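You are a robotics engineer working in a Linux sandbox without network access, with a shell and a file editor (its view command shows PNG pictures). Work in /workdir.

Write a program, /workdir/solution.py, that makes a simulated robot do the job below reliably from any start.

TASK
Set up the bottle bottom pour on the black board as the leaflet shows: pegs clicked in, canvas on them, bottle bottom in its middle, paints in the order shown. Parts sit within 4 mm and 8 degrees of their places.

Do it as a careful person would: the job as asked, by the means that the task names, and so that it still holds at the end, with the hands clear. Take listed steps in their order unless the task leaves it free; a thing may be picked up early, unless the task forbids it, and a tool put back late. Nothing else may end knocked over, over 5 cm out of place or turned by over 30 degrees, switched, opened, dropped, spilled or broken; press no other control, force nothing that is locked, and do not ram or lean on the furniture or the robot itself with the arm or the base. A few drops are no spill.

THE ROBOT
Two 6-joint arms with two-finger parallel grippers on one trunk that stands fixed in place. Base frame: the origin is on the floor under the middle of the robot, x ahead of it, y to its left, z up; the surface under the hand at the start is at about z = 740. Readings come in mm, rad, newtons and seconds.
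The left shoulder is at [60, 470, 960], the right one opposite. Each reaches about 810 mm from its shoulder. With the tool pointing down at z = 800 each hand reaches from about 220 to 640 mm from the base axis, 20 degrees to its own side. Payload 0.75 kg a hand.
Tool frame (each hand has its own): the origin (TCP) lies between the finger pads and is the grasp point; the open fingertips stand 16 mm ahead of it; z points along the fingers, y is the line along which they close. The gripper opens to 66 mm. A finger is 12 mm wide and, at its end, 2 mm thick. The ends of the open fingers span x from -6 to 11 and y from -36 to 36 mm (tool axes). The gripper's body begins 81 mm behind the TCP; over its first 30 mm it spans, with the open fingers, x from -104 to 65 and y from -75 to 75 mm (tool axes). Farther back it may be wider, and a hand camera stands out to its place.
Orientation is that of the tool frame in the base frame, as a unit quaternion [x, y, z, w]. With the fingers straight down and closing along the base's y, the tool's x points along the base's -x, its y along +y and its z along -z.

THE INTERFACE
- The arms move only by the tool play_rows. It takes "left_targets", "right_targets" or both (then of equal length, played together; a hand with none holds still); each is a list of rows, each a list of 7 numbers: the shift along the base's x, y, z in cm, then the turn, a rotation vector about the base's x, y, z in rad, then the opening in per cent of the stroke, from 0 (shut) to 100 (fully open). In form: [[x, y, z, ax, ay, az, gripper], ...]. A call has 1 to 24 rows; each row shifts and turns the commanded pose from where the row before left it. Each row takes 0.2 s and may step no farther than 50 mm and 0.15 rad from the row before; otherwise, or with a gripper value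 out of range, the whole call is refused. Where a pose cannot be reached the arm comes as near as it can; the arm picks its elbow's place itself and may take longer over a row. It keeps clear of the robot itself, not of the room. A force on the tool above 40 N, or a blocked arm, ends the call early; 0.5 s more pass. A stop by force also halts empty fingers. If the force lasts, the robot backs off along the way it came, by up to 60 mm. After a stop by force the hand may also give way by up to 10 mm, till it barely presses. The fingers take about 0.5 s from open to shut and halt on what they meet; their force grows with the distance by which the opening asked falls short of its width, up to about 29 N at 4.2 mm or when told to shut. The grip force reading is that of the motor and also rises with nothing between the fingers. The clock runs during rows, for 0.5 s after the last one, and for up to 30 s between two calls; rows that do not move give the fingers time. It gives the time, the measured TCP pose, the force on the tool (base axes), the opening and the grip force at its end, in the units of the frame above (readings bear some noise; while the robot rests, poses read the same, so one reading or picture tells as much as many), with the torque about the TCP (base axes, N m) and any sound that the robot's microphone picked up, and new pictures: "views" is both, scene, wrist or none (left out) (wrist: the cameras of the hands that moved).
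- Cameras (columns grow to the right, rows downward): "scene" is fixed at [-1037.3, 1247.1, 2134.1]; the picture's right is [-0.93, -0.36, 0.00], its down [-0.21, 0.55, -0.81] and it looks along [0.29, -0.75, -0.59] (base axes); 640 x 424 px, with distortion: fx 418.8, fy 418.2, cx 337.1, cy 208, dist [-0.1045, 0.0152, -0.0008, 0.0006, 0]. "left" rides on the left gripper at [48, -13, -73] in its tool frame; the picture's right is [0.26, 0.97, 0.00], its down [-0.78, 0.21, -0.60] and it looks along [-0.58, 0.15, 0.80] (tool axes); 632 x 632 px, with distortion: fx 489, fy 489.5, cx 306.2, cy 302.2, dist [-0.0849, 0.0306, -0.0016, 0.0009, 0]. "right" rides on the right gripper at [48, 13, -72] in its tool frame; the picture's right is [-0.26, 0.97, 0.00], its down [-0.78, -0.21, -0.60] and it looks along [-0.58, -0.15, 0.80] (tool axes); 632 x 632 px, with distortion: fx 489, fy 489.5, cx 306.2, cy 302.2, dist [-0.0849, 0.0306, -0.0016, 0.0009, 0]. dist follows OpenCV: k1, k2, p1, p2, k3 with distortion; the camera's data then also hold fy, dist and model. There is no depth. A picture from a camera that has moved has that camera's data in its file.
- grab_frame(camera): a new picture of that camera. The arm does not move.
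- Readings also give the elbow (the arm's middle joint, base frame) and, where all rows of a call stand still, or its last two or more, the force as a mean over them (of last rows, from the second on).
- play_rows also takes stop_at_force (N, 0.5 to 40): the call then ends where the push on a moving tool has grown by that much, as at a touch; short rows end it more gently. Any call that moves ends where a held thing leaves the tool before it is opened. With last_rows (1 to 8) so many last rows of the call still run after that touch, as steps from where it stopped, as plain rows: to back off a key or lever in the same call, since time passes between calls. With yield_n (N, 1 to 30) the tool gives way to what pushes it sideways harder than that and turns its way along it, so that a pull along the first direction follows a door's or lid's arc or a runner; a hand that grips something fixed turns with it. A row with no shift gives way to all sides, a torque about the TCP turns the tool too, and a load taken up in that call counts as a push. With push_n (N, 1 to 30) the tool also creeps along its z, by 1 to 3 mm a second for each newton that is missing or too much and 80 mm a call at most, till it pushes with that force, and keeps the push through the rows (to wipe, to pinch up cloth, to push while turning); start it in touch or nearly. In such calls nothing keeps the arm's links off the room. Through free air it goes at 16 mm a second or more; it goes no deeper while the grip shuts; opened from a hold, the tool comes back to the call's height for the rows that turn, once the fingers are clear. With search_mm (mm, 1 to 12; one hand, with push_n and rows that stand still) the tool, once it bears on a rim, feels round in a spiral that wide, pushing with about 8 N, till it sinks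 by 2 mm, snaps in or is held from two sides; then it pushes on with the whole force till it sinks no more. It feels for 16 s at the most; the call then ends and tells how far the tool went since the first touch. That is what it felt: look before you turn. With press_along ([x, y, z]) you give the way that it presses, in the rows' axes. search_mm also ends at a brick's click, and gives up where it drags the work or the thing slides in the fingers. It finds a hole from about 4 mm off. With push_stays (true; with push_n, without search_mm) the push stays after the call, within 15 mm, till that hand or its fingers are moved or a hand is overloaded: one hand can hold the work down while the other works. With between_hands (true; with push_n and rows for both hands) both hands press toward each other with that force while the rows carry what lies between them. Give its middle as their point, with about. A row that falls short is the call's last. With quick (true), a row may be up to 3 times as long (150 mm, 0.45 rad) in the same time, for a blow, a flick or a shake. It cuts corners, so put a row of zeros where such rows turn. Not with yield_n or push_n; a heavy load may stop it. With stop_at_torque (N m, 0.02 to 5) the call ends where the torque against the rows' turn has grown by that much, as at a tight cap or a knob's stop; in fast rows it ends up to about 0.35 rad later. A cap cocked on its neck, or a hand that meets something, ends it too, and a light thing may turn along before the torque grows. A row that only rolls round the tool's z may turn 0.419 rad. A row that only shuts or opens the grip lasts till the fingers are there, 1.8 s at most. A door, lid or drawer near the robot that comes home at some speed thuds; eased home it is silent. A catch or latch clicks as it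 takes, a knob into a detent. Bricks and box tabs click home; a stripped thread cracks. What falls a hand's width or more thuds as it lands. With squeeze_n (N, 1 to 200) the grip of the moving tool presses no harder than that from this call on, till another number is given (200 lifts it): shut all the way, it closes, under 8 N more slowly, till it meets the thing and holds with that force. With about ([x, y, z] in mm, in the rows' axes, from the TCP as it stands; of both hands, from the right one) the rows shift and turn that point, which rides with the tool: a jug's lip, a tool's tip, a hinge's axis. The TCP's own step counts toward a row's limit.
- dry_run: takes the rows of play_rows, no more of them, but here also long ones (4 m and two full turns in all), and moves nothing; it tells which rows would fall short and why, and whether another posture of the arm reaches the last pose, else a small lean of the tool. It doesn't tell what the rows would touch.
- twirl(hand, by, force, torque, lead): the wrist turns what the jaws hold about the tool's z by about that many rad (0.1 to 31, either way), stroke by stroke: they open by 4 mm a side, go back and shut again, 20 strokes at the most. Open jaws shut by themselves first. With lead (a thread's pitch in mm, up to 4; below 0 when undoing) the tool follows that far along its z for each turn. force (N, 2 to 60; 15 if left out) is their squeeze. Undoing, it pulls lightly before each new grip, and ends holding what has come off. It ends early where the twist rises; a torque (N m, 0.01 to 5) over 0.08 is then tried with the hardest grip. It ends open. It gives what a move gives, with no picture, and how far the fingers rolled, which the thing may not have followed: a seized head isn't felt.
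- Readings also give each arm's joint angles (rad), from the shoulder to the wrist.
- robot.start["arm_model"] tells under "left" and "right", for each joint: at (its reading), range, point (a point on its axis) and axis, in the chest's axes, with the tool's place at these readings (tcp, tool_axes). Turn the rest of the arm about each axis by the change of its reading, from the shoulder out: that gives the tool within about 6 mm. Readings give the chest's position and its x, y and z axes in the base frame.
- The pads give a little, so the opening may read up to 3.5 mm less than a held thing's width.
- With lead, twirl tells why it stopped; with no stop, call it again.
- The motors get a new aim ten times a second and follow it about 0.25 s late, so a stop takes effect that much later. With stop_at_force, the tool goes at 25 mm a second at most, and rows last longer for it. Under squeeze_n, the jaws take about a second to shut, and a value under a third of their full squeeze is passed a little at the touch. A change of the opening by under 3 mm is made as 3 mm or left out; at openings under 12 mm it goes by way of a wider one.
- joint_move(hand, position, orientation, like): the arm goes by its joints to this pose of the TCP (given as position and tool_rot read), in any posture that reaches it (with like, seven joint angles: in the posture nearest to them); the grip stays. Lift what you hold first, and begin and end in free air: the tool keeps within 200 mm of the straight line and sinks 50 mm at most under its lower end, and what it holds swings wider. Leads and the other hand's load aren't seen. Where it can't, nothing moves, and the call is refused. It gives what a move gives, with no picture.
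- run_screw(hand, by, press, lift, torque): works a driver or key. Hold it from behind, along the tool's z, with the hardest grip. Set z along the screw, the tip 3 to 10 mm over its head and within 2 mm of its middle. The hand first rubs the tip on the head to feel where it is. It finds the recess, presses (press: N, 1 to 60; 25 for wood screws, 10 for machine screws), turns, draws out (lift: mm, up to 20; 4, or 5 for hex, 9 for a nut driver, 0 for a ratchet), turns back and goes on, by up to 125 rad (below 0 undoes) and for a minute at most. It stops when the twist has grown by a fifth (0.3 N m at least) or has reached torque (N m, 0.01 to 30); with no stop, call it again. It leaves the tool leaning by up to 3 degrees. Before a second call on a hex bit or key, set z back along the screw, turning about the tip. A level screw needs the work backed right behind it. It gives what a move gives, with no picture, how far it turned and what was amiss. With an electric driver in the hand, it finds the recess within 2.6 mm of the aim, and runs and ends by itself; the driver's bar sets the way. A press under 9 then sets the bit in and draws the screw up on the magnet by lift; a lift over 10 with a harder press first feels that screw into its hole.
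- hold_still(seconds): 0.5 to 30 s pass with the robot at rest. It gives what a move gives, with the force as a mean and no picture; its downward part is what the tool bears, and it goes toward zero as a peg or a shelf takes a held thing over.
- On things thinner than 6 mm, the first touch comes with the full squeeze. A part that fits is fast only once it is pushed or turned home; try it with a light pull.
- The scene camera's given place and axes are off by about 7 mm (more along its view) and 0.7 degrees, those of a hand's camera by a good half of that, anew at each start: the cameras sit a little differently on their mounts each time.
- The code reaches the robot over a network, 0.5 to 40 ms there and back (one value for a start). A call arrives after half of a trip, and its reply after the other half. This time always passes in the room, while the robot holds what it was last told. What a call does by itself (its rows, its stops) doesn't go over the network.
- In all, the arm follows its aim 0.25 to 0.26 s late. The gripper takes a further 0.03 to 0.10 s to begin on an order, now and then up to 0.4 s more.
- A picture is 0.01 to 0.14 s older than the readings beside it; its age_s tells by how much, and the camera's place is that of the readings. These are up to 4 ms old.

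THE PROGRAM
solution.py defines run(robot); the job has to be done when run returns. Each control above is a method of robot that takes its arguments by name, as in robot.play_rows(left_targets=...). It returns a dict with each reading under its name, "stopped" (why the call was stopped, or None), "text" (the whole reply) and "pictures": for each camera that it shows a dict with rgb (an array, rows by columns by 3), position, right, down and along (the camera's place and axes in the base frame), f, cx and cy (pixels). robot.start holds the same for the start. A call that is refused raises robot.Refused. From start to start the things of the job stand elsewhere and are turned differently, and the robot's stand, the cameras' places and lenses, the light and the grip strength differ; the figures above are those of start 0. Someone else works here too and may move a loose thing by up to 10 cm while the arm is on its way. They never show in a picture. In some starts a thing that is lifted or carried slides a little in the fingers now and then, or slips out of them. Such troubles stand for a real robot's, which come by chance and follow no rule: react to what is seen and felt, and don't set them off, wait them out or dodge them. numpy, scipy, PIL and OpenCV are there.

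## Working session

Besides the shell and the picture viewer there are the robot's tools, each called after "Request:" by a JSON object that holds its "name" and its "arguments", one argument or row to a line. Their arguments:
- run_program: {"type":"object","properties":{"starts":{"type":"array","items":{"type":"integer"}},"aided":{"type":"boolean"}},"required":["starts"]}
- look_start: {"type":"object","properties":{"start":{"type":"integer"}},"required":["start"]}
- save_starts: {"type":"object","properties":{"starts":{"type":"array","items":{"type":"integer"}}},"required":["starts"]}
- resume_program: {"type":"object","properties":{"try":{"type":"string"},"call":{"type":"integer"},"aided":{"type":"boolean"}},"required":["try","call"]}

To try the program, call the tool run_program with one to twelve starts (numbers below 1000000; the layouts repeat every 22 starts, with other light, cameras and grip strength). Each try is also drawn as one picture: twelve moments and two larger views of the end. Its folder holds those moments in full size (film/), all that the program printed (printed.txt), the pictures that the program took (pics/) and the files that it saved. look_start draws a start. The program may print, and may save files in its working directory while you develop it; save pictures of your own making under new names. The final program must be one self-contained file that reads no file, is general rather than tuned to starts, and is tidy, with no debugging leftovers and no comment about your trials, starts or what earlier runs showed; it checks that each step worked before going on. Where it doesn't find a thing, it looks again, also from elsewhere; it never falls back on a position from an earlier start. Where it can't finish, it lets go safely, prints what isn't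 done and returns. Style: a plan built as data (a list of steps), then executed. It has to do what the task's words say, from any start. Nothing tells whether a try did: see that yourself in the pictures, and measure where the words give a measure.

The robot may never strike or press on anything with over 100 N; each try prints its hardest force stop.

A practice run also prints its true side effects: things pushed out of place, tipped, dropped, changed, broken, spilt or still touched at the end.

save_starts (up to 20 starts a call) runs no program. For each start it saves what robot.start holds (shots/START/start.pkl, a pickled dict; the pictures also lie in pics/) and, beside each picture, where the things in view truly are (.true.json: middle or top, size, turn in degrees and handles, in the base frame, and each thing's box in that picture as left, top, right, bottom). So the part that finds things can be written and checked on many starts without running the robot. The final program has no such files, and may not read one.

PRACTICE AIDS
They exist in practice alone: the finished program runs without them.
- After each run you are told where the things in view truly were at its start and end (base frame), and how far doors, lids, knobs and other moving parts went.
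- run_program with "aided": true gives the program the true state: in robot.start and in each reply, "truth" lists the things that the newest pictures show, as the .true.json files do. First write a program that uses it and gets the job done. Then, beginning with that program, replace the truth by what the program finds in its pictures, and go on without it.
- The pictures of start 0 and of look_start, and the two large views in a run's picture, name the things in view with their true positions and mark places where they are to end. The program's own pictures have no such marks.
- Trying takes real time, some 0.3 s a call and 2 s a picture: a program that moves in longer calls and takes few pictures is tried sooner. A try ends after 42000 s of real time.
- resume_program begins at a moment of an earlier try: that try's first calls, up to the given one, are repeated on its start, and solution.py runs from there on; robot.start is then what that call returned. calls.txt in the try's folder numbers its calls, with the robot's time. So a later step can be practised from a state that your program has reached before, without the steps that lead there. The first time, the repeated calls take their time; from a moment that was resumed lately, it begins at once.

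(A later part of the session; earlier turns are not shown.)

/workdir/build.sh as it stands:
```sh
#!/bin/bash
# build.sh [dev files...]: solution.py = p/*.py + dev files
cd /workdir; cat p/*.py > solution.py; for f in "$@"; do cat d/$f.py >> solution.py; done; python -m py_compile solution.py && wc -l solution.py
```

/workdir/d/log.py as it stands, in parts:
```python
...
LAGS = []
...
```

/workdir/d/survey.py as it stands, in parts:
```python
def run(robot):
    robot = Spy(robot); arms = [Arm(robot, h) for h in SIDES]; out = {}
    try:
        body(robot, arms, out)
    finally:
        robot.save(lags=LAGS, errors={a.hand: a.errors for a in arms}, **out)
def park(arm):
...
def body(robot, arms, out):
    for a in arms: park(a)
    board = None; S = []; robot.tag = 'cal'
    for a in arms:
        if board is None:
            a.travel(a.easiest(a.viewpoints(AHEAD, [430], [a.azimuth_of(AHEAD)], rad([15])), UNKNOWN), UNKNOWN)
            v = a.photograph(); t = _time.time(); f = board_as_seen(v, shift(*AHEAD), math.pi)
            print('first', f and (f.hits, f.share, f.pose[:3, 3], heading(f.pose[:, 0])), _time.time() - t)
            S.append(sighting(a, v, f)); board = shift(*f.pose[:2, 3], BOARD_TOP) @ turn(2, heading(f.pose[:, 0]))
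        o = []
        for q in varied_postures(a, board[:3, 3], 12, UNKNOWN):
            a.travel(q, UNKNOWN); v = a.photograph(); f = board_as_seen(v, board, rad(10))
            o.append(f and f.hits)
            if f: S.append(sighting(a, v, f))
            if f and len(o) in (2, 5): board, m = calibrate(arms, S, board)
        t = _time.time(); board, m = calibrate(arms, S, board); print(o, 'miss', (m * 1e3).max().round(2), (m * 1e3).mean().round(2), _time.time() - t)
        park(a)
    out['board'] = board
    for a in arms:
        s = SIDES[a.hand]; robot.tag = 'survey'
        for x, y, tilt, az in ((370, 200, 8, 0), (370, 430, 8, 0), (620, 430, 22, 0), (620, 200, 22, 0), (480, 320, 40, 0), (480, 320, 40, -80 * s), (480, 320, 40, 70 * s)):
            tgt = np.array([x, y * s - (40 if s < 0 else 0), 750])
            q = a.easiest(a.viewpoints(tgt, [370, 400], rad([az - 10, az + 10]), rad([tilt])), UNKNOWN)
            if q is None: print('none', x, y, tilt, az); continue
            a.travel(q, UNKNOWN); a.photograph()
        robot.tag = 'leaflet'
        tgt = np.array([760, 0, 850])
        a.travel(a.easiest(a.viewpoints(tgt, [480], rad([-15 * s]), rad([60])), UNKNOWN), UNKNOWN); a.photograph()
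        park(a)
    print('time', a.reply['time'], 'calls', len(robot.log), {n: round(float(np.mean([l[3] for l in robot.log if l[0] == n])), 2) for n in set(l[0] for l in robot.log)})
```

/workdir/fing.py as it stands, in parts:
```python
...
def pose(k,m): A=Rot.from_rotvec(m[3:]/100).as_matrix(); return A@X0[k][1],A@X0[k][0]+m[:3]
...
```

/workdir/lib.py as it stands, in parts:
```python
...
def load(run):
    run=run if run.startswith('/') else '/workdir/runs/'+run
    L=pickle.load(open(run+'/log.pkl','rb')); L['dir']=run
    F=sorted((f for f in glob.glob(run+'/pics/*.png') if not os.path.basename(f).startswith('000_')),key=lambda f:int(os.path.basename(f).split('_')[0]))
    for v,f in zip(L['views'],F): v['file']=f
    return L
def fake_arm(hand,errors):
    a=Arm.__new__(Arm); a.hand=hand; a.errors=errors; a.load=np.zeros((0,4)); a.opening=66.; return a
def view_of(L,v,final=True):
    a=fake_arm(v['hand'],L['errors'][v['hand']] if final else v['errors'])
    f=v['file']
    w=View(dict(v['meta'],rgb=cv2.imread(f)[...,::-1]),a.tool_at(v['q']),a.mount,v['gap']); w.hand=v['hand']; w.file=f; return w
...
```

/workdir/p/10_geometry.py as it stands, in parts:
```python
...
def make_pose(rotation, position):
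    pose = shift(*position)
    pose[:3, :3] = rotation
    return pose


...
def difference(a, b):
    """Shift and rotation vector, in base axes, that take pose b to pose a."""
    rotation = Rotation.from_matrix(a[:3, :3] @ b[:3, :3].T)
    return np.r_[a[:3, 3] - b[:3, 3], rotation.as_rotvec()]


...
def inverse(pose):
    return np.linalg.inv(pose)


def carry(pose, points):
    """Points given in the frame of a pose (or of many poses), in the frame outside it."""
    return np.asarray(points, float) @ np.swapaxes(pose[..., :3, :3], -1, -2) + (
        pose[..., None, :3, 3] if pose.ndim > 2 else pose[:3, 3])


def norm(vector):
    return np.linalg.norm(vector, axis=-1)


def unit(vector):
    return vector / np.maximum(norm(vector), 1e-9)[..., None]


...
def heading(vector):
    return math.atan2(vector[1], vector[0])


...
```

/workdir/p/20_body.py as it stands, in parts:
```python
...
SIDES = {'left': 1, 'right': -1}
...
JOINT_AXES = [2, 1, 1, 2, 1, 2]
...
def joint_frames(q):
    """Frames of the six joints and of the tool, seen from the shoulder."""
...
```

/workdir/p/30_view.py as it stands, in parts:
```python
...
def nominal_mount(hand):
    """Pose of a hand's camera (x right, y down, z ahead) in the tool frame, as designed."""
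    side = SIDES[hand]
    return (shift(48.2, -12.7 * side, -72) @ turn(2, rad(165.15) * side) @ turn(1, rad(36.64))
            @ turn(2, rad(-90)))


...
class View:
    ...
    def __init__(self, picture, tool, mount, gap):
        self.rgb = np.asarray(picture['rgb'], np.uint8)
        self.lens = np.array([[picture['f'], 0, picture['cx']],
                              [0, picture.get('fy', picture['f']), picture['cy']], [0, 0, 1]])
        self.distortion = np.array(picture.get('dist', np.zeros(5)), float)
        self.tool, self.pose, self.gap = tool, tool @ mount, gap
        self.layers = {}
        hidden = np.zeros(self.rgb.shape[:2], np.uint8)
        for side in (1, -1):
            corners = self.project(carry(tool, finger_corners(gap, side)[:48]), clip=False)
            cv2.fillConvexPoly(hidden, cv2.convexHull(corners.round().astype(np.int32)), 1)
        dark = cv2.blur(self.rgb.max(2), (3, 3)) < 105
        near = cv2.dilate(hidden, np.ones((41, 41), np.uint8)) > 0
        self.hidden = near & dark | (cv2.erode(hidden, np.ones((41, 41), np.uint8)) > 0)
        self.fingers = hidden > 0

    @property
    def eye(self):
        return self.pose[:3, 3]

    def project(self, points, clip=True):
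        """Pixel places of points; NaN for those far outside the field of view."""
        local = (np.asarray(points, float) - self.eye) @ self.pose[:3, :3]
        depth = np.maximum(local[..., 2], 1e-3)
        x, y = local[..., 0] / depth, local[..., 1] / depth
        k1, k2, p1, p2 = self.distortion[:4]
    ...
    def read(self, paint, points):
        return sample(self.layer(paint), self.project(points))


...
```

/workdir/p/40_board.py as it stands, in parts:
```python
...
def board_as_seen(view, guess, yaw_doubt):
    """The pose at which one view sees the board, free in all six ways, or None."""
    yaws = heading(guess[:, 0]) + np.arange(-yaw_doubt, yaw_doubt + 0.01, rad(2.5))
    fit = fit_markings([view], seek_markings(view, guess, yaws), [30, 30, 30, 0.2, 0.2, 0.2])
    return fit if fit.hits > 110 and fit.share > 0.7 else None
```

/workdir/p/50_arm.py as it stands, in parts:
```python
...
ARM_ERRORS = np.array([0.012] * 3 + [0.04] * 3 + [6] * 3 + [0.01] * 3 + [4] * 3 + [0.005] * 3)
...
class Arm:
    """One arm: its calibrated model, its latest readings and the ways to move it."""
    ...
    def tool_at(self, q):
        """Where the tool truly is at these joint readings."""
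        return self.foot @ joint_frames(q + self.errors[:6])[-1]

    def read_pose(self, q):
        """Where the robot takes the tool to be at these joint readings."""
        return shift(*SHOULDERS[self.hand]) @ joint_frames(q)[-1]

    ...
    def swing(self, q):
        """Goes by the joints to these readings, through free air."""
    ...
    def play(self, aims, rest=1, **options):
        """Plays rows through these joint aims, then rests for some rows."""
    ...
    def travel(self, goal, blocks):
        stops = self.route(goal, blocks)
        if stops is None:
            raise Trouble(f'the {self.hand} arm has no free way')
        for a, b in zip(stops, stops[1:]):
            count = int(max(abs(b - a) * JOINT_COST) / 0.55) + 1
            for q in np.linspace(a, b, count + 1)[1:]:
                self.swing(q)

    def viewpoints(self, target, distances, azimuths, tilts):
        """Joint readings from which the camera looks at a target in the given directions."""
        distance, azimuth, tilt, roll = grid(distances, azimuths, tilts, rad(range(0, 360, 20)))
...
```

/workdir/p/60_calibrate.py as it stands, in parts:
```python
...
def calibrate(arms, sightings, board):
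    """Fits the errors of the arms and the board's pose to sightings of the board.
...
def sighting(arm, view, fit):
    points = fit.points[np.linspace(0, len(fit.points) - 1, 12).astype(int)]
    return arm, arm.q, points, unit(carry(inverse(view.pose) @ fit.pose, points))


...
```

```bash
cd /workdir; cat > calchk.py <<'E'
from lib import *
for run in sys.argv[1:]:
    L=load(run); arms={h:fake_arm(h,L['errors'][h].copy()) for h in SIDES}; S=[]; info=[]
    for v in L['views']:
        if v['tag']!='cal': continue
        w=view_of(L,v); a=arms[v['hand']]; a.q=v['q']; f=board_as_seen(w,L['board'],0); S.append(sighting(a,w,f))
        m=v['meta']; cam=make_pose(np.array([m['right'],m['down'],m['along']]).T,m['position']); d=difference(cam,a.read_pose(v['q'])@nominal_mount(v['hand']))
        info.append((v['hand'][0],v['q'],d,m['age_s'],f.hits,difference(f.pose,L['board'])))
    b,m=calibrate(list(arms.values()),S,L['board']); print(run)
    for i,mm in zip(info,m): print(i[0],'miss %5.1f'%(mm*1e3),'q',i[1],'camdiff',i[2][:3].round(1),(i[2][3:]*1e3).round(0),i[4],'board',i[5][:3].round(1),(i[5][3:]*1e3).round(0))
E
python calchk.py 011_start33 011_start28 | cut -c1-175
```

```text
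011_start33
l miss   4.7 q [-0.71  0.14  1.53 -0.6   0.77 -1.89] camdiff [ 0.7 -0.7 -0. ] [-1. -1.  2.] 234 board [-1.1 -1.8  1.2] [1. 1. 2.]
l miss   2.5 q [-0.91  0.36  1.79 -0.08  0.33 -2.44] camdiff [ 0.3 -0.7 -0.1] [ 1. -1.  1.] 201 board [ 0.5  0.  -1.2] [ 6.  0. -0.]
l miss   3.8 q [-0.85  0.3   1.95  0.43  0.12  2.7 ] camdiff [ 0.5 -0.5  0.2] [-0. -0.  1.] 200 board [0.3 0.8 0.3] [ 3. -3. -5.]
l miss   6.5 q [-0.1   0.26  2.14  1.65 -1.36  2.76] camdiff [ 0.6 -0.4  0.2] [ 1. -0.  2.] 246 board [-2.6  0.7 -0.5] [ 5. -8. -3.]
l miss   1.8 q [-0.56 -0.19  2.39  1.76 -0.07  0.71] camdiff [ 0.2 -0.4  0.2] [-1. -0.  1.] 287 board [ 0.3 -0.  -0. ] [-0. -7.  8.]
l miss   4.4 q [-1.54  0.05  2.41  1.89  0.99  1.27] camdiff [ 0.1 -0.6  0.2] [-1. -1.  1.] 260 board [ 0.2 -1.   1.7] [ 9. -6. -1.]
l miss   3.5 q [-1.6   0.77  1.22  1.27  1.73  1.48] camdiff [ 0.2 -0.8 -0.2] [-1. -1.  1.] 288 board [-1.1  0.6  0. ] [5. 8. 8.]
l miss   6.7 q [-0.85  1.03  0.49  0.17  1.58  2.58] camdiff [ 0.5 -0.8  0. ] [-1. -0.  0.] 222 board [ 0.7 -1.4  1.3] [-17.   9.  -1.]
l miss   3.2 q [-0.82  0.79  0.48 -0.36  1.63 -2.03] camdiff [ 0.4 -0.6  0.1] [ 0. -1.  1.] 243 board [0.7 0.7 0.8] [5. 2. 4.]
l miss   3.9 q [-0.38  0.35  1.49 -0.44  1.62  0.72] camdiff [ 0.1 -0.5  0.1] [-2. -0.  2.] 253 board [-1.6 -0.5  0.5] [ -0. -10.   1.]
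l miss   4.0 q [-0.43 -0.15  2.57 -1.81  0.9   0.09] camdiff [ 0.1 -0.4 -0.2] [ 0. -0.  2.] 263 board [ 0.2  1.  -0.6] [ 8. -3. 10.]
l miss   4.0 q [-1.33 -0.13  2.44 -1.69 -0.96 -2.69] camdiff [-0.1 -0.4  0. ] [-1.  0.  1.] 287 board [ 0.5 -0.9  1.1] [ 1. -7.  3.]
l miss   2.6 q [-1.6   0.77  1.21 -1.88 -1.73 -1.65] camdiff [ 0.2 -0.7  0.1] [-2. -1.  1.] 288 board [-0.8  0.4  0.3] [9. 6. 6.]
r miss  13.2 q [ 0.73  0.41  1.68  0.88  0.98 -0.01] camdiff [-0.4  0.4 -0.7] [-0. -1.  0.] 279 board [-1.9  4.1 -1.3] [11.  4.  0.]
r miss   2.6 q [0.56 0.78 0.78 0.89 1.77 0.57] camdiff [-0.5  0.2 -0.3] [-1. -1.  0.] 283 board [ 0.6 -0.   1.2] [ 6. -2.  1.]
r miss   8.2 q [ 1.32  0.63  0.99 -0.3   1.69  0.27] camdiff [-0.8  0.1 -0.5] [ 1. -1.  2.] 261 board [1.6 1.4 2.2] [  1. -11.  13.]
r miss   3.7 q [ 1.33  0.59  1.37 -0.68  0.66  2.74] camdiff [-0.8  0.2 -0.6] [-0. -1.  1.] 249 board [-0.8  0.1 -1.2] [ 0. -5. -3.]
r miss   2.5 q [ 1.03  0.56  1.55 -0.58  0.25 -2.66] camdiff [-0.8  0.1 -0.4] [-0. -0.  1.] 182 board [ 0.6  0.  -0.1] [-7. -5.  1.]
r miss   4.7 q [ 0.37  0.53  1.63 -1.77 -1.4  -2.75] camdiff [-0.4  0.1 -0.3] [-0. -1.  0.] 257 board [-1.6 -1.7  0.4] [ 2. -1.  4.]
r miss   3.4 q [ 1.28  0.11  2.25 -1.88  0.78 -0.49] camdiff [-0.8 -0.1 -0.5] [-0. -2.  1.] 288 board [ 0.9 -0.6  0.8] [-3. -3. -2.]
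r miss   3.3 q [ 1.28  0.1   2.25  1.26 -0.79  2.66] camdiff [-0.7  0.  -0.8] [-0. -1.  1.] 280 board [ 0.4 -0.8 -0.5] [ 2.  6. -8.]
r miss   5.8 q [ 1.6   0.92  0.91  1.81 -1.47  1.19] camdiff [-0.9  0.4 -0.7] [-0. -0.  1.] 254 board [-1.3 -0.5 -2. ] [-6. -2. -5.]
r miss   7.2 q [0.96 1.1  0.35 0.2  1.31 2.3 ] camdiff [-0.2  0.1 -0.5] [-0. -0.  1.] 221 board [-0.5 -1.6  0.1] [-13.  -3.   2.]
r miss   2.4 q [ 0.82  0.88  0.37 -0.13  1.6  -2.12] camdiff [-0.6  0.  -0.5] [ 0. -0.  1.] 281 board [ 0.2 -0.3 -0.2] [-5.  5.  8.]
r miss   4.0 q [ 1.6   0.92  0.89 -1.32  1.47 -1.96] camdiff [-0.9 -0.  -0.3] [-0. -1.  1.] 286 board [-0.5  1.7  0.8] [-6. -9.  2.]
011_start28
l miss   1.3 q [-0.71  0.14  1.53 -0.61  0.77 -1.87] camdiff [0.  0.9 0.4] [ 1. -2.  1.] 287 board [-0.5 -0.3  0.2] [1. 2. 0.]
l miss   1.0 q [-0.65  0.6   1.36 -0.67  0.8  -1.35] camdiff [-0.   0.7  0.3] [ 0. -3. -0.] 226 board [-0.1  0.  -0.3] [ 4. -0. -1.]
l miss   1.7 q [-1.13  0.51  1.19  0.29  1.62 -0.32] camdiff [-0.2  0.5  0.3] [ 0. -3. -2.] 264 board [0.4 0.  0.5] [ 0. -1. -1.]
l miss   0.6 q [-0.74  0.48  1.08  0.24  1.03  2.59] camdiff [-0.4  0.8  0.5] [ 1. -2. -1.] 275 board [0.2 0.  0.5] [ 2.  1. -1.]
l miss   2.9 q [-0.53  0.02  2.16 -0.26  0.05  2.69] camdiff [-0.2  0.9 -0.1] [ 1. -1. -0.] 287 board [ 0.4  1.2 -0.1] [0. 2. 1.]
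l miss   0.9 q [-0.44  0.03  2.36 -1.87  0.82  0.07] camdiff [-0.3  1.1  0.3] [ 1. -2. -0.] 253 board [ 0.1 -0.   0.3] [1. 0. 2.]
l miss   0.8 q [-1.13  0.05  2.21 -1.66 -0.88 -2.63] camdiff [-0.2  1.   0.1] [-0. -1. -0.] 282 board [-0.3 -0.1  0.1] [ 1.  2. -1.]
l miss   0.6 q [-0.91  0.21  2.1   0.59 -0.12 -2.43] camdiff [-0.2  0.7 -0. ] [ 1. -3. -0.] 257 board [-0.   0.1  0.2] [ 2. -0.  1.]
l miss   0.3 q [-1.1   0.03  2.36  1.87  0.82  0.46] camdiff [-0.3  1.   0.2] [ 1. -2. -1.] 287 board [-0.2  0.1  0.2] [ 1.  2. -0.]
l miss   1.2 q [-0.12  0.39  1.92  1.59 -1.28  2.66] camdiff [0.1 0.7 0.1] [ 1. -2.  0.] 234 board [-0.4  0.2  0.8] [ 2. -0. -0.]
l miss   0.6 q [-1.42  1.01  0.75  1.32  1.72  1.72] camdiff [-0.2  0.5  0.2] [ 1. -1. -1.] 287 board [-0.1 -0.   0.3] [-0.  2.  2.]
l miss   0.8 q [-0.84  1.11  0.36 -0.01  1.87 -0.27] camdiff [-0.3  0.5  0.2] [ 0. -2. -0.] 191 board [-0.1 -0.1 -0.1] [-1. -2. -1.]
l miss   1.0 q [-1.42  1.02  0.75 -1.82 -1.72 -1.42] camdiff [-0.2  0.9  0.2] [ 1. -2. -1.] 287 board [-0.3 -0.1 -0.1] [0. 2. 2.]
r miss   2.2 q [ 0.81  0.34  1.41  0.11  1.29 -0.19] camdiff [ 0.  -0.4 -0.5] [ 2. -3. -0.] 248 board [-0.5  0.6 -0.3] [0. 6. 5.]
r miss   1.8 q [ 0.9   0.62  1.44 -0.5   0.29 -2.75] camdiff [-0.1 -0.6 -0.1] [ 1. -2.  0.] 200 board [ 0.3 -0.2  0.3] [-2. -4. -0.]
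r miss   0.5 q [ 0.67  0.73  0.7  -0.04  1.24 -2.42] camdiff [-0.1 -0.7 -0.1] [ 1. -3.  0.] 287 board [ 0.2 -0.1  0.3] [-3.  3.  0.]
r miss   2.9 q [ 1.22  1.09  0.41 -0.9   1.77 -1.18] camdiff [-0.1 -0.4 -0. ] [ 1. -2.  0.] 220 board [0.5 0.4 0.9] [-3.  1. -1.]
r miss   0.6 q [ 1.43  0.67  1.31 -1.2   1.54 -0.83] camdiff [-0.5 -0.6 -0.4] [ 2. -2.  0.] 278 board [-0.2  0.1 -0. ] [-4.  2. -0.]
r miss   0.9 q [ 1.28  0.62  1.14 -0.59  0.86  2.65] camdiff [ 0.  -0.4 -0.2] [ 1. -2.  0.] 277 board [0.  0.3 0.4] [ 0. -0.  2.]
r miss   1.2 q [ 1.44  0.58  1.54  1.76 -1.39  2.19] camdiff [-0.2 -0.5 -0.5] [ 1. -1. -1.] 267 board [-0.2 -0.5  0. ] [-3.  1. -2.]
r miss   1.0 q [ 0.91  0.13  1.98  1.11 -0.17  1.94] camdiff [-0.2 -0.7 -0.3] [ 1. -2. -1.] 244 board [-0.1  0.4  0. ] [ 0. -1.  1.]
r miss   1.3 q [0.28 0.49 1.74 1.57 1.22 0.56] camdiff [ 0.2 -0.8 -0.2] [ 1. -2. -1.] 253 board [0.3 0.  0.5] [ 3. -0. -0.]
r miss  26.7 q [0.57 0.92 0.39 0.79 1.57 1.53] camdiff [ 0.3 -0.5  0. ] [ 1. -3. -2.] 249 board [-7.7 -3.4 -9.3] [-11.  24.   2.]
r miss   2.3 q [ 1.14  0.16  2.17 -1.87  0.77 -0.51] camdiff [-0.2 -0.7 -0.3] [ 0. -2.  0.] 288 board [-0.7  0.1 -0.5] [-2.  2.  0.]
r miss   1.0 q [ 0.27  0.58  1.54 -1.76 -1.39 -2.7 ] camdiff [ 0.  -0.6 -0. ] [ 0. -2. -1.] 279 board [ 0.3 -0.2 -0. ] [4. 1. 1.]
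```

```bash
cd /workdir; cat > calx.py <<'E'
from lib import *
def grav(q):
    F=joint_frames(q); ms=[(0.8,F[2][:3,3]*0.7,1),(0.7,carry(F[2],[0,0,150]),2),(0.8,carry(F[5],[-10,0,80]),5)]
    return np.array([sum(np.cross((c-F[j][:3,3])/1000,[0,0,-9.81*m])@F[j][:3,JOINT_AXES[j]] for m,c,k in ms if k>=j) for j in range(6)])
def data(run):
    f=f'runs/{run}/sight.pkl'
    if os.path.exists(f): return pickle.load(open(f,'rb'))
    L=load(run); out=[]
    for v in L['views']:
        if v['tag']!='cal': continue
        w=view_of(L,v); a=fake_arm(v['hand'],L['errors'][v['hand']]); a.q=v['q']; ft=board_as_seen(w,L['board'],0); s=sighting(a,w,ft)
        lg=[l for l in L['lags'] if l[0]==v['hand'] and np.allclose(l[4],v['q'])][0]
        out.append(dict(h=v['hand'],q=v['q'],pts=s[2],rays=s[3],dq=lg[4]-lg[1],age=v['meta']['age_s'],g=grav(v['q']),aim=lg[3]))
    out=(out,L['board'],L['errors']); pickle.dump(out,open(f,'wb')); return out
feats={'none':lambda s:np.zeros(6),'sag':lambda s:s['g']/np.array([1,3,2,.5,.5,.1]),'gsign':lambda s:np.tanh(s['g']*np.array([1,8,8,20,20,50])),'dir':lambda s:np.tanh(s['dq']*100),'vel':lambda s:s['dq'],'agevel':lambda s:s['dq']*s['age']*10,'gain':lambda s:s['q']-[0,.5,1.3,0,.5,0],'sin':lambda s:np.sin(s['q']),'cos':lambda s:np.cos(s['q']),'sin2':lambda s:np.sin(2*s['q']),'cos2':lambda s:np.cos(2*s['q'])}
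def fitit(S,board,e0,names):
    Fs=np.array([[feats[n](s) for n in names] for s in S]); Q=np.array([s['q'] for s in S]); P=np.array([s['pts'] for s in S]); R=np.array([s['rays'] for s in S]); a=fake_arm(S[0]['h'],e0)
    def ms(x):
        a.errors=x[:18]*ARM_ERRORS; q=Q+(Fs*x[18:].reshape(-1,6)*0.005).sum(1); T=inverse(a.tool_at(q)@a.mount)@board
        return unit(P@T[:,:3,:3].transpose(0,2,1)+T[:,None,:3,3])-R
    x=least_squares(lambda x:np.r_[ms(x).ravel()/0.0015,x],np.r_[e0/ARM_ERRORS,np.zeros(6*len(names))],loss='soft_l1',f_scale=1).x
    return norm(ms(x)).mean(1)*1e3,x[18:]*5
if __name__=='__main__':
  for run in sys.argv[1:]:
    S,board,E=data(run)
    for h in SIDES:
        o=[]
        for n in feats:
            m,x=fitit([s for s in S if s['h']==h],board,E[h],[n]); o.append((np.median(m),n,m.max(),x))
        print(run,h[0],' '.join('%s %.1f'%(n,a) for a,n,b,x in o)); b=min(o,key=lambda t:t[0]); print('     best',b[1],'max %.1f'%b[2],b[3])
E
python calx.py 011_start33 011_start32 011_start30 011_start29 011_start23
```

```text
011_start33 l none 3.9 sag 3.3 gsign 3.9 dir 2.2 vel 1.3 agevel 1.2 gain 2.9 sin 2.5 cos 3.3 sin2 3.7 cos2 3.0
     best agevel max 3.4 [-7.8  -8.03 -6.74 -9.43 -7.56 -2.82]
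011_start33 r none 3.7 sag 4.1 gsign 3.3 dir 2.7 vel 1.8 agevel 1.9 gain 2.1 sin 2.3 cos 4.0 sin2 3.3 cos2 3.4
     best vel max 4.8 [ -8.55  -5.86  -8.77 -11.32  -8.1   -4.56]
011_start32 l none 1.3 sag 1.7 gsign 1.8 dir 1.1 vel 1.3 agevel 1.0 gain 1.3 sin 1.2 cos 1.5 sin2 1.7 cos2 1.3
     best agevel max 12.8 [-5.03 -9.92 -8.99 -7.14 -2.86  0.73]
011_start32 r none 1.1 sag 0.9 gsign 0.8 dir 0.8 vel 0.8 agevel 0.8 gain 0.9 sin 0.9 cos 1.0 sin2 0.9 cos2 0.8
     best dir max 15.1 [ 0.26 -0.52  0.23  0.16 -0.1   0.45]
011_start30 l none 1.4 sag 1.2 gsign 1.4 dir 0.8 vel 0.9 agevel 1.0 gain 0.7 sin 0.8 cos 1.4 sin2 1.3 cos2 1.3
     best gain max 16.7 [ 2.14  2.84  1.45 -1.1   0.99 -0.18]
011_start30 r none 1.7 sag 1.6 gsign 1.8 dir 1.0 vel 1.1 agevel 1.1 gain 1.3 sin 1.4 cos 1.8 sin2 1.5 cos2 1.5
     best dir max 3.9 [-0.66  0.17 -0.83 -1.91  0.66  0.71]
011_start29 l none 1.5 sag 1.3 gsign 1.5 dir 1.1 vel 1.2 agevel 1.2 gain 1.5 sin 0.9 cos 1.3 sin2 1.3 cos2 1.3
     best sin max 6.0 [ 2.7   4.26 -4.19 -1.17  0.43 -0.11]
011_start29 r none 0.8 sag 0.7 gsign 0.9 dir 0.6 vel 0.5 agevel 0.5 gain 0.6 sin 0.6 cos 0.7 sin2 0.7 cos2 0.6
     best vel max 1.6 [-0.69  1.34 -2.7  -1.92 -1.   -1.92]
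011_start23 l none 0.7 sag 0.8 gsign 0.8 dir 0.6 vel 0.5 agevel 0.4 gain 0.7 sin 0.8 cos 0.6 sin2 0.8 cos2 0.7
     best agevel max 1.1 [-2.59 -6.05 -4.06 -6.11 -2.18 -3.95]
011_start23 r none 1.5 sag 1.5 gsign 2.3 dir 1.7 vel 1.4 agevel 1.4 gain 1.7 sin 1.8 cos 1.4 sin2 1.8 cos2 1.5
     best cos max 10.2 [-7.29 -0.28 -2.17 -1.1  -4.08 -1.36]
```

```bash
cd /workdir; python - <<'E'
s=open('p/50_arm.py').read()
s=s.replace("""                self.swing(q)

    def viewpoints""","""                self.swing(q)
        self.play([], rest=2)

    def viewpoints""")
open('p/50_arm.py','w').write(s)
s=open('p/30_view.py').read()
a=s.index("        dark = cv2.blur"); b=s.index("    @property\n    def eye")
s=s[:a]+"        self.fingers = cv2.dilate(hidden, np.ones((7, 7), np.uint8)) > 0\n\n"+s[b:]
open('p/30_view.py','w').write(s)
s=open('d/log.py').read()
s+='''_travel = Arm.travel
RESTS = []
def _travel2(arm, goal, blocks):
    _travel(arm, goal, blocks); RESTS.append(LAGS[-1] + (arm.q.copy(),))
Arm.travel = _travel2
'''
open('d/log.py','w').write(s)
s=open('d/survey.py').read()
s=s.replace("lags=LAGS,","lags=LAGS, rests=RESTS,").replace("            print('first', f and (f.hits, f.share, f.pose[:3, 3], heading(f.pose[:, 0])), _time.time() - t)\n","").replace("print(o, 'miss', (m * 1e3).max().round(2), (m * 1e3).mean().round(2), _time.time() - t)","print('miss', (m * 1e3).max().round(2), (m * 1e3).mean().round(2))")
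s=s[:s.index("    print('time'")]
open('d/survey.py','w').write(s)
E
./build.sh log survey
```

```text
808 solution.py
```

Request:
{"name": "run_program", "arguments": {
  "starts": [34,35,36,37,38,39,40,41,42,43],
  "aided": true
}}

```text
start 34: the program ran to its end; ended at 208 s after 188 calls; force stops 0; side effects: none; picture: runs/012_start34/film.png
truly, at the start (base frame, mm): black pouring board middle [448.0, 0.0, 750.0], turned -90.0 degrees; small blank canvas middle [498.0, 300.0, 787.0], turned -90.0 degrees; small bottle bottom middle [305.0, -274.0, 762.0], turned -6.0 degrees; navy paint pot middle [533.0, -298.0, 775.0], turned 84.0 degrees; white paint pot middle [431.0, -198.0, 775.0], turned 85.0 degrees; turquoise paint pot middle [303.0, -386.0, 775.0], turned -118.0 degrees; green paint pot middle [509.0, -220.0, 775.0], turned 116.0 degrees; yellow paint pot middle [645.0, -198.0, 760.0], turned -62.0 degrees; red peg middle [266.0, 428.0, 750.0], turned 150.0 degrees; red peg middle [279.0, 348.0, 750.0], turned -155.0 degrees; red peg middle [310.0, 162.0, 749.0], turned 81.0 degrees; red peg middle [356.0, 450.0, 749.0], turned 111.0 degrees; canvas board middle [448.0, 300.0, 759.0], turned -90.0 degrees; paint pot board middle [448.0, -300.0, 744.0], turned -90.0 degrees
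truly, at the end (base frame, mm): black pouring board middle [448.0, 0.0, 750.0], turned -90.0 degrees; small blank canvas middle [498.0, 300.0, 787.0], turned -90.0 degrees; navy paint pot middle [533.0, -298.0, 775.0], turned 84.0 degrees; white paint pot middle [431.0, -198.0, 775.0], turned 85.0 degrees; green paint pot middle [509.0, -220.0, 775.0], turned 116.0 degrees; yellow paint pot middle [645.0, -198.0, 760.0], turned -62.0 degrees; red peg middle [266.0, 428.0, 750.0], turned 150.0 degrees; red peg middle [279.0, 348.0, 750.0], turned -155.0 degrees; red peg middle [310.0, 162.0, 749.0], turned 81.0 degrees; red peg middle [356.0, 450.0, 749.0], turned 111.0 degrees; canvas board middle [448.0, 300.0, 759.0], turned -90.0 degrees; paint pot board middle [448.0, -300.0, 744.0], turned -90.0 degrees
miss 0.94 0.49
miss 5.86 1.4

start 35: the program ran to its end; ended at 216 s after 189 calls; force stops 0; side effects: none; picture: runs/012_start35/film.png
truly, at the start (base frame, mm): black pouring board middle [448.0, -50.0, 750.0], turned -90.0 degrees; small blank canvas middle [492.0, 283.0, 787.0], turned -93.0 degrees; small bottle bottom middle [306.0, -326.0, 762.0], turned -76.0 degrees; navy paint pot middle [381.0, -277.0, 775.0], turned 93.0 degrees; white paint pot middle [585.0, -429.0, 775.0], turned -161.0 degrees; turquoise paint pot middle [336.0, -511.0, 760.0], turned -158.0 degrees; green paint pot middle [596.0, -245.0, 775.0], turned 92.0 degrees; yellow paint pot middle [535.0, -319.0, 775.0], turned -165.0 degrees; red peg middle [300.0, 145.0, 750.0], turned -156.0 degrees; red peg middle [296.0, 237.0, 759.0], turned 142.0 degrees; red peg middle [455.0, 180.0, 758.0], turned 49.0 degrees; red peg middle [383.0,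 136.0, 749.0], turned -54.0 degrees; paint pot board middle [448.0, -350.0, 744.0], turned -90.0 degrees; canvas board middle [442.0, 286.0, 759.0], turned -93.0 degrees; pouring leaflet middle [763.0, -143.0, 873.0], turned -94.0 degrees
truly, at the end (base frame, mm): black pouring board middle [448.0, -50.0, 750.0], turned -90.0 degrees; small blank canvas middle [492.0, 283.0, 787.0], turned -93.0 degrees; small bottle bottom middle [306.0, -326.0, 762.0], turned -76.0 degrees; navy paint pot middle [381.0, -277.0, 775.0], turned 93.0 degrees; white paint pot middle [585.0, -429.0, 775.0], turned -161.0 degrees; turquoise paint pot middle [336.0, -511.0, 760.0], turned -158.0 degrees; green paint pot middle [596.0, -245.0, 775.0], turned 92.0 degrees; yellow paint pot middle [535.0, -319.0, 775.0], turned -165.0 degrees; red peg middle [300.0, 145.0, 750.0], turned -156.0 degrees; red peg middle [296.0, 237.0, 759.0], turned 142.0 degrees; red peg middle [383.0, 136.0, 749.0], turned -54.0 degrees; paint pot board middle [448.0, -350.0, 744.0], turned -90.0 degrees; canvas board middle [442.0, 286.0, 759.0], turned -93.0 degrees
miss 2.65 0.69
miss 2.66 0.67

start 36: the program ran to its end; ended at 223 s after 193 calls; force stops 0; side effects: none; picture: runs/012_start36/film.png
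truly, at the start (base frame, mm): black pouring board middle [460.0, 33.0, 750.0], turned -91.0 degrees; small blank canvas middle [488.0, 357.0, 787.0], turned -91.0 degrees; small bottle bottom middle [429.0, -290.0, 762.0], turned 105.0 degrees; navy paint pot middle [582.0, -281.0, 775.0], turned 23.0 degrees; white paint pot middle [448.0, -414.0, 760.0], turned -25.0 degrees; turquoise paint pot middle [490.0, -177.0, 775.0], turned -49.0 degrees; green paint pot middle [340.0, -211.0, 775.0], turned 124.0 degrees; yellow paint pot middle [580.0, -398.0, 761.0], turned 24.0 degrees; red peg middle [546.0, 236.0, 751.0], turned -122.0 degrees; red peg middle [378.0, 274.0, 759.0], turned 29.0 degrees; red peg middle [362.0, 483.0, 749.0], turned 67.0 degrees; red peg middle [608.0, 286.0, 749.0], turned -77.0 degrees; canvas board middle [438.0, 358.0, 759.0], turned -91.0 degrees; paint pot board middle [448.0, -250.0, 744.0], turned -90.0 degrees; pouring leaflet middle [750.0, 178.0, 873.0], turned -94.0 degrees
truly, at the end (base frame, mm): black pouring board middle [460.0, 33.0, 750.0], turned -91.0 degrees; small blank canvas middle [488.0, 357.0, 787.0], turned -91.0 degrees; small bottle bottom middle [429.0, -290.0, 762.0], turned 105.0 degrees; navy paint pot middle [582.0, -281.0, 775.0], turned 23.0 degrees; white paint pot middle [448.0, -414.0, 760.0], turned -25.0 degrees; turquoise paint pot middle [490.0, -177.0, 775.0], turned -49.0 degrees; green paint pot middle [340.0, -211.0, 775.0], turned 124.0 degrees; yellow paint pot middle [580.0, -398.0, 761.0], turned 24.0 degrees; red peg middle [546.0, 236.0, 751.0], turned -122.0 degrees; red peg middle [362.0, 483.0, 749.0], turned 67.0 degrees; red peg middle [608.0, 286.0, 749.0], turned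 -77.0 degrees; canvas board middle [438.0, 358.0, 759.0], turned -91.0 degrees; paint pot board middle [448.0, -250.0, 744.0], turned -90.0 degrees
miss 1.33 0.7
miss 1.33 0.69

start 37: the program ran to its end; ended at 216 s after 189 calls; force stops 0; side effects: none; picture: runs/012_start37/film.png
truly, at the start (base frame, mm): black pouring board middle [509.0, -52.0, 750.0], turned -94.0 degrees; small blank canvas middle [538.0, 254.0, 787.0], turned -99.0 degrees; small bottle bottom middle [395.0, -332.0, 762.0], turned -63.0 degrees; navy paint pot middle [356.0, -422.0, 775.0], turned -102.0 degrees; white paint pot middle [509.0, -374.0, 775.0], turned 19.0 degrees; turquoise paint pot middle [480.0, -281.0, 775.0], turned -154.0 degrees; green paint pot middle [581.0, -348.0, 775.0], turned -97.0 degrees; yellow paint pot middle [490.0, -464.0, 775.0], turned -154.0 degrees; red peg middle [344.0, 124.0, 750.0], turned 77.0 degrees; red peg middle [444.0, 346.0, 758.0], turned 4.0 degrees; red peg middle [364.0, 368.0, 758.0], turned 31.0 degrees; red peg middle [489.0, 162.0, 758.0], turned -8.0 degrees; paint pot board middle [496.0, -371.0, 744.0], turned -83.0 degrees; canvas board middle [489.0, 262.0, 759.0], turned -99.0 degrees
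truly, at the end (base frame, mm): black pouring board middle [509.0, -52.0, 750.0], turned -94.0 degrees; small blank canvas middle [538.0, 254.0, 787.0], turned -99.0 degrees; small bottle bottom middle [395.0, -332.0, 762.0], turned -63.0 degrees; navy paint pot middle [356.0, -422.0, 775.0], turned -102.0 degrees; white paint pot middle [509.0, -374.0, 775.0], turned 19.0 degrees; turquoise paint pot middle [480.0, -281.0, 775.0], turned -154.0 degrees; green paint pot middle [581.0, -348.0, 775.0], turned -97.0 degrees; yellow paint pot middle [490.0, -464.0, 775.0], turned -154.0 degrees; paint pot board middle [496.0, -371.0, 744.0], turned -83.0 degrees; canvas board middle [489.0, 262.0, 759.0], turned -99.0 degrees
miss 0.88 0.57
miss 6.17 0.98

start 38: the program ran to its end; ended at 218 s after 196 calls; force stops 0; side effects: none; picture: runs/012_start38/film.png
truly, at the start (base frame, mm): black pouring board middle [456.0, -99.0, 750.0], turned 83.0 degrees; small blank canvas middle [486.0, 249.0, 787.0], turned -90.0 degrees; small bottle bottom middle [347.0, -369.0, 762.0], turned 179.0 degrees; navy paint pot middle [450.0, -311.0, 775.0], turned -31.0 degrees; white paint pot middle [437.0, -440.0, 775.0], turned -63.0 degrees; turquoise paint pot middle [595.0, -512.0, 775.0], turned 85.0 degrees; green paint pot middle [570.0, -326.0, 775.0], turned 175.0 degrees; yellow paint pot middle [386.0, -565.0, 760.0], turned 177.0 degrees; red peg middle [370.0, 256.0, 759.0], turned 54.0 degrees; red peg middle [380.0, 206.0, 758.0], turned 102.0 degrees; red peg middle [332.0, 148.0, 758.0], turned 51.0 degrees; red peg middle [482.0, 147.0, 759.0], turned 17.0 degrees; paint pot board middle [454.0, -402.0, 744.0], turned -94.0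 degrees; canvas board middle [436.0, 249.0, 759.0], turned -90.0 degrees
truly, at the end (base frame, mm): black pouring board middle [456.0, -99.0, 750.0], turned 83.0 degrees; small blank canvas middle [486.0, 249.0, 787.0], turned -90.0 degrees; small bottle bottom middle [347.0, -369.0, 762.0], turned 179.0 degrees; navy paint pot middle [450.0, -311.0, 775.0], turned -31.0 degrees; white paint pot middle [437.0, -440.0, 775.0], turned -63.0 degrees; turquoise paint pot middle [595.0, -512.0, 775.0], turned 85.0 degrees; green paint pot middle [570.0, -326.0, 775.0], turned 175.0 degrees; yellow paint pot middle [386.0, -565.0, 760.0], turned 177.0 degrees; paint pot board middle [454.0, -402.0, 744.0], turned -94.0 degrees; canvas board middle [436.0, 249.0, 759.0], turned -90.0 degrees
miss 4.98 2.1
miss 4.98 1.33

start 39: the program ran to its end; ended at 215 s after 193 calls; force stops 0; side effects: none; picture: runs/012_start39/film.png
truly, at the start (base frame, mm): black pouring board middle [462.0, -91.0, 750.0], turned -93.0 degrees; small blank canvas middle [498.0, 200.0, 787.0], turned -90.0 degrees; small bottle bottom middle [380.0, -311.0, 762.0], turned -75.0 degrees; navy paint pot middle [596.0, -518.0, 775.0], turned 145.0 degrees; white paint pot middle [454.0, -363.0, 775.0], turned -89.0 degrees; turquoise paint pot middle [321.0, -489.0, 775.0], turned 127.0 degrees; green paint pot middle [528.0, -382.0, 775.0], turned -133.0 degrees; yellow paint pot middle [468.0, -565.0, 761.0], turned -179.0 degrees; red peg middle [433.0, 318.0, 751.0], turned 140.0 degrees; red peg middle [629.0, 113.0, 749.0], turned 51.0 degrees; red peg middle [391.0, 130.0, 758.0], turned 91.0 degrees; canvas board middle [448.0, 200.0, 759.0],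 turned -90.0 degrees; paint pot board middle [455.0, -413.0, 744.0], turned -89.0 degrees
truly, at the end (base frame, mm): black pouring board middle [462.0, -91.0, 750.0], turned -93.0 degrees; small blank canvas middle [498.0, 200.0, 787.0], turned -90.0 degrees; small bottle bottom middle [380.0, -311.0, 762.0], turned -75.0 degrees; navy paint pot middle [596.0, -518.0, 775.0], turned 145.0 degrees; white paint pot middle [454.0, -363.0, 775.0], turned -89.0 degrees; turquoise paint pot middle [321.0, -489.0, 775.0], turned 127.0 degrees; green paint pot middle [528.0, -382.0, 775.0], turned -133.0 degrees; yellow paint pot middle [468.0, -565.0, 761.0], turned -179.0 degrees; red peg middle [629.0, 113.0, 749.0], turned 51.0 degrees; paint pot board middle [455.0, -413.0, 744.0], turned -89.0 degrees; canvas board middle [448.0, 200.0, 759.0], turned -90.0 degrees
miss 2.06 0.6
miss 2.06 0.54

start 40: the program crashed; ended at 62 s after 53 calls; force stops 0; side effects: none; picture: runs/012_start40/film.png
truly, at the start (base frame, mm): black pouring board middle [528.0, -10.0, 750.0], turned -89.0 degrees; small blank canvas middle [601.0, 299.0, 787.0], turned -94.0 degrees; small bottle bottom middle [463.0, -289.0, 762.0], turned -91.0 degrees; navy paint pot middle [631.0, -376.0, 775.0], turned 53.0 degrees; white paint pot middle [566.0, -264.0, 775.0], turned -36.0 degrees; turquoise paint pot middle [414.0, -387.0, 775.0], turned -81.0 degrees; green paint pot middle [687.0, -252.0, 775.0], turned -148.0 degrees; yellow paint pot middle [561.0, -347.0, 775.0], turned -93.0 degrees; red peg middle [637.0, 195.0, 759.0], turned -158.0 degrees; red peg middle [468.0, 328.0, 759.0], turned -41.0 degrees; red peg middle [473.0, 252.0,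 759.0], turned 167.0 degrees; red peg middle [500.0, 430.0, 751.0], turned 34.0 degrees; canvas board middle [551.0, 303.0, 759.0], turned -94.0 degrees; paint pot board middle [564.0, -297.0, 744.0], turned -93.0 degrees
truly, at the end (base frame, mm): black pouring board middle [528.0, -10.0, 750.0], turned -89.0 degrees; small blank canvas middle [601.0, 299.0, 787.0], turned -94.0 degrees; small bottle bottom middle [463.0, -289.0, 762.0], turned -91.0 degrees; navy paint pot middle [631.0, -376.0, 775.0], turned 53.0 degrees; white paint pot middle [566.0, -264.0, 775.0], turned -36.0 degrees; turquoise paint pot middle [414.0, -387.0, 775.0], turned -81.0 degrees; green paint pot middle [687.0, -252.0, 775.0], turned -148.0 degrees; yellow paint pot middle [561.0, -347.0, 775.0], turned -93.0 degrees; red peg middle [637.0, 195.0, 759.0], turned -158.0 degrees; red peg middle [468.0, 328.0, 759.0], turned -41.0 degrees; red peg middle [473.0, 252.0, 759.0], turned 167.0 degrees; red peg middle [500.0, 430.0, 751.0], turned 34.0 degrees; paint pot board middle [564.0, -297.0, 744.0], turned -93.0 degrees
Traceback (most recent call last):
  File "solution.py", line 775, in run
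    body(robot, arms, out)
    ~~~~^^^^^^^^^^^^^^^^^^
  File "solution.py", line 791, in body
    a.travel(q, UNKNOWN); v = a.photograph(); f = board_as_seen(v, board, rad(10))
    ~~~~~~~~^^^^^^^^^^^^
  File "solution.py", line 770, in _travel2
    _travel(arm, goal, blocks); RESTS.append(LAGS[-1] + (arm.q.copy(),))
    ~~~~~~~^^^^^^^^^^^^^^^^^^^
  File "solution.py", line 667, in travel
    self.swing(q)
    ~~~~~~~~~~^^^
  File "solution.py", line 765, in _swing2
    q0 = arm.q.copy(); _swing(arm, q); LAGS.append((arm.hand, q0, q.copy(), arm.aim.copy(), arm.q.copy()))
                       ~~~~~~^^^^^^^^
  File "solution.py", line 587, in swing
    raise Trouble(f'the {self.hand} arm refused a move: {refusal}') from None
<run_path>.Trouble: the left arm refused a move: it found no way there; nothing moved

start 41: the program ran to its end; ended at 202 s after 189 calls; force stops 0; side effects: none; picture: runs/012_start41/film.png
truly, at the start (base frame, mm): black pouring board middle [448.0, -100.0, 750.0], turned -90.0 degrees; small blank canvas middle [499.0, 192.0, 787.0], turned -95.0 degrees; small bottle bottom middle [283.0, -462.0, 758.0], turned 59.0 degrees; navy paint pot middle [572.0, -423.0, 775.0], turned -52.0 degrees; white paint pot middle [639.0, -297.0, 760.0], turned 95.0 degrees; turquoise paint pot middle [437.0, -563.0, 760.0], turned 3.0 degrees; green paint pot middle [348.0, -317.0, 775.0], turned 47.0 degrees; yellow paint pot middle [460.0, -303.0, 775.0], turned -56.0 degrees; red peg middle [384.0, 127.0, 758.0], turned -12.0 degrees; red peg middle [372.0, 251.0, 758.0], turned 56.0 degrees; canvas board middle [449.0, 197.0, 759.0], turned -95.0 degrees; paint pot board middle [448.0, -400.0, 744.0], turned -90.0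 degrees; pouring leaflet middle [753.0, -12.0, 873.0], turned -82.0 degrees
truly, at the end (base frame, mm): black pouring board middle [448.0, -100.0, 750.0], turned -90.0 degrees; small blank canvas middle [499.0, 192.0, 787.0], turned -95.0 degrees; small bottle bottom middle [283.0, -462.0, 758.0], turned 59.0 degrees; navy paint pot middle [572.0, -423.0, 775.0], turned -52.0 degrees; white paint pot middle [639.0, -297.0, 760.0], turned 95.0 degrees; turquoise paint pot middle [437.0, -563.0, 760.0], turned 3.0 degrees; green paint pot middle [348.0, -317.0, 775.0], turned 47.0 degrees; yellow paint pot middle [460.0, -303.0, 775.0], turned -56.0 degrees; paint pot board middle [448.0, -400.0, 744.0], turned -90.0 degrees; canvas board middle [449.0, 197.0, 759.0], turned -95.0 degrees
miss 1.06 0.61
miss 1.06 0.64

start 42: the program ran to its end; ended at 216 s after 192 calls; force stops 0; side effects: none; picture: runs/012_start42/film.png
truly, at the start (base frame, mm): black pouring board middle [548.0, 50.0, 750.0], turned -90.0 degrees; small blank canvas middle [598.0, 350.0, 787.0], turned -90.0 degrees; small bottle bottom middle [487.0, -157.0, 762.0], turned 29.0 degrees; navy paint pot middle [694.0, -268.0, 775.0], turned -148.0 degrees; white paint pot middle [556.0, -277.0, 775.0], turned 17.0 degrees; turquoise paint pot middle [487.0, -414.0, 760.0], turned 23.0 degrees; green paint pot middle [471.0, -238.0, 775.0], turned 8.0 degrees; yellow paint pot middle [366.0, -355.0, 760.0], turned -92.0 degrees; red peg middle [461.0, 473.0, 750.0], turned 63.0 degrees; red peg middle [448.0, 225.0, 749.0], turned -132.0 degrees; red peg middle [719.0, 248.0, 749.0], turned -142.0 degrees; red peg middle [407.0, 359.0, 758.0], turned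 20.0 degrees; paint pot board middle [560.0, -247.0, 744.0], turned -88.0 degrees; canvas board middle [548.0, 350.0, 759.0], turned -90.0 degrees
truly, at the end (base frame, mm): black pouring board middle [548.0, 50.0, 750.0], turned -90.0 degrees; small blank canvas middle [598.0, 350.0, 787.0], turned -90.0 degrees; small bottle bottom middle [487.0, -157.0, 762.0], turned 29.0 degrees; navy paint pot middle [694.0, -268.0, 775.0], turned -148.0 degrees; white paint pot middle [556.0, -277.0, 775.0], turned 17.0 degrees; turquoise paint pot middle [487.0, -414.0, 760.0], turned 23.0 degrees; green paint pot middle [471.0, -238.0, 775.0], turned 8.0 degrees; yellow paint pot middle [366.0, -355.0, 760.0], turned -92.0 degrees; red peg middle [461.0, 473.0, 750.0], turned 63.0 degrees; red peg middle [448.0, 225.0, 749.0], turned -132.0 degrees; red peg middle [719.0, 248.0, 749.0], turned -142.0 degrees; canvas board middle [548.0, 350.0, 759.0], turned -90.0 degrees; paint pot board middle [560.0, -247.0, 744.0], turned -88.0 degrees
miss 1.33 0.71
miss 1.69 0.79

start 43: the program ran to its end; ended at 214 s after 193 calls; force stops 1, the hardest at 40 N; side effects: none; picture: runs/012_start43/film.png
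truly, at the start (base frame, mm): black pouring board middle [442.0, -54.0, 750.0], turned -92.0 degrees; small blank canvas middle [494.0, 263.0, 787.0], turned -98.0 degrees; small bottle bottom middle [520.0, -448.0, 762.0], turned 88.0 degrees; navy paint pot middle [634.0, -359.0, 760.0], turned 93.0 degrees; white paint pot middle [461.0, -271.0, 775.0], turned 72.0 degrees; turquoise paint pot middle [422.0, -504.0, 760.0], turned -179.0 degrees; green paint pot middle [560.0, -285.0, 775.0], turned -15.0 degrees; yellow paint pot middle [365.0, -322.0, 775.0], turned 113.0 degrees; red peg middle [370.0, 183.0, 759.0], turned 86.0 degrees; red peg middle [399.0, 332.0, 758.0], turned 41.0 degrees; red peg middle [305.0, 326.0, 758.0], turned 1.0 degrees; red peg middle [397.0, 277.0, 758.0], turned 12.0 degrees; paint pot board middle [433.0, -344.0, 744.0], turned -90.0 degrees; canvas board middle [444.0, 270.0, 759.0], turned -98.0 degrees
truly, at the end (base frame, mm): black pouring board middle [442.0, -54.0, 750.0], turned -92.0 degrees; small blank canvas middle [494.0, 263.0, 787.0], turned -98.0 degrees; small bottle bottom middle [520.0, -448.0, 762.0], turned 88.0 degrees; navy paint pot middle [634.0, -359.0, 760.0], turned 93.0 degrees; white paint pot middle [461.0, -271.0, 775.0], turned 72.0 degrees; turquoise paint pot middle [422.0, -504.0, 760.0], turned -179.0 degrees; green paint pot middle [560.0, -285.0, 775.0], turned -15.0 degrees; yellow paint pot middle [365.0, -322.0, 775.0], turned 113.0 degrees; paint pot board middle [433.0, -344.0, 744.0], turned -90.0 degrees; canvas board middle [444.0, 270.0, 759.0], turned -98.0 degrees
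miss 16.32 4.4
miss 16.31 2.63
```

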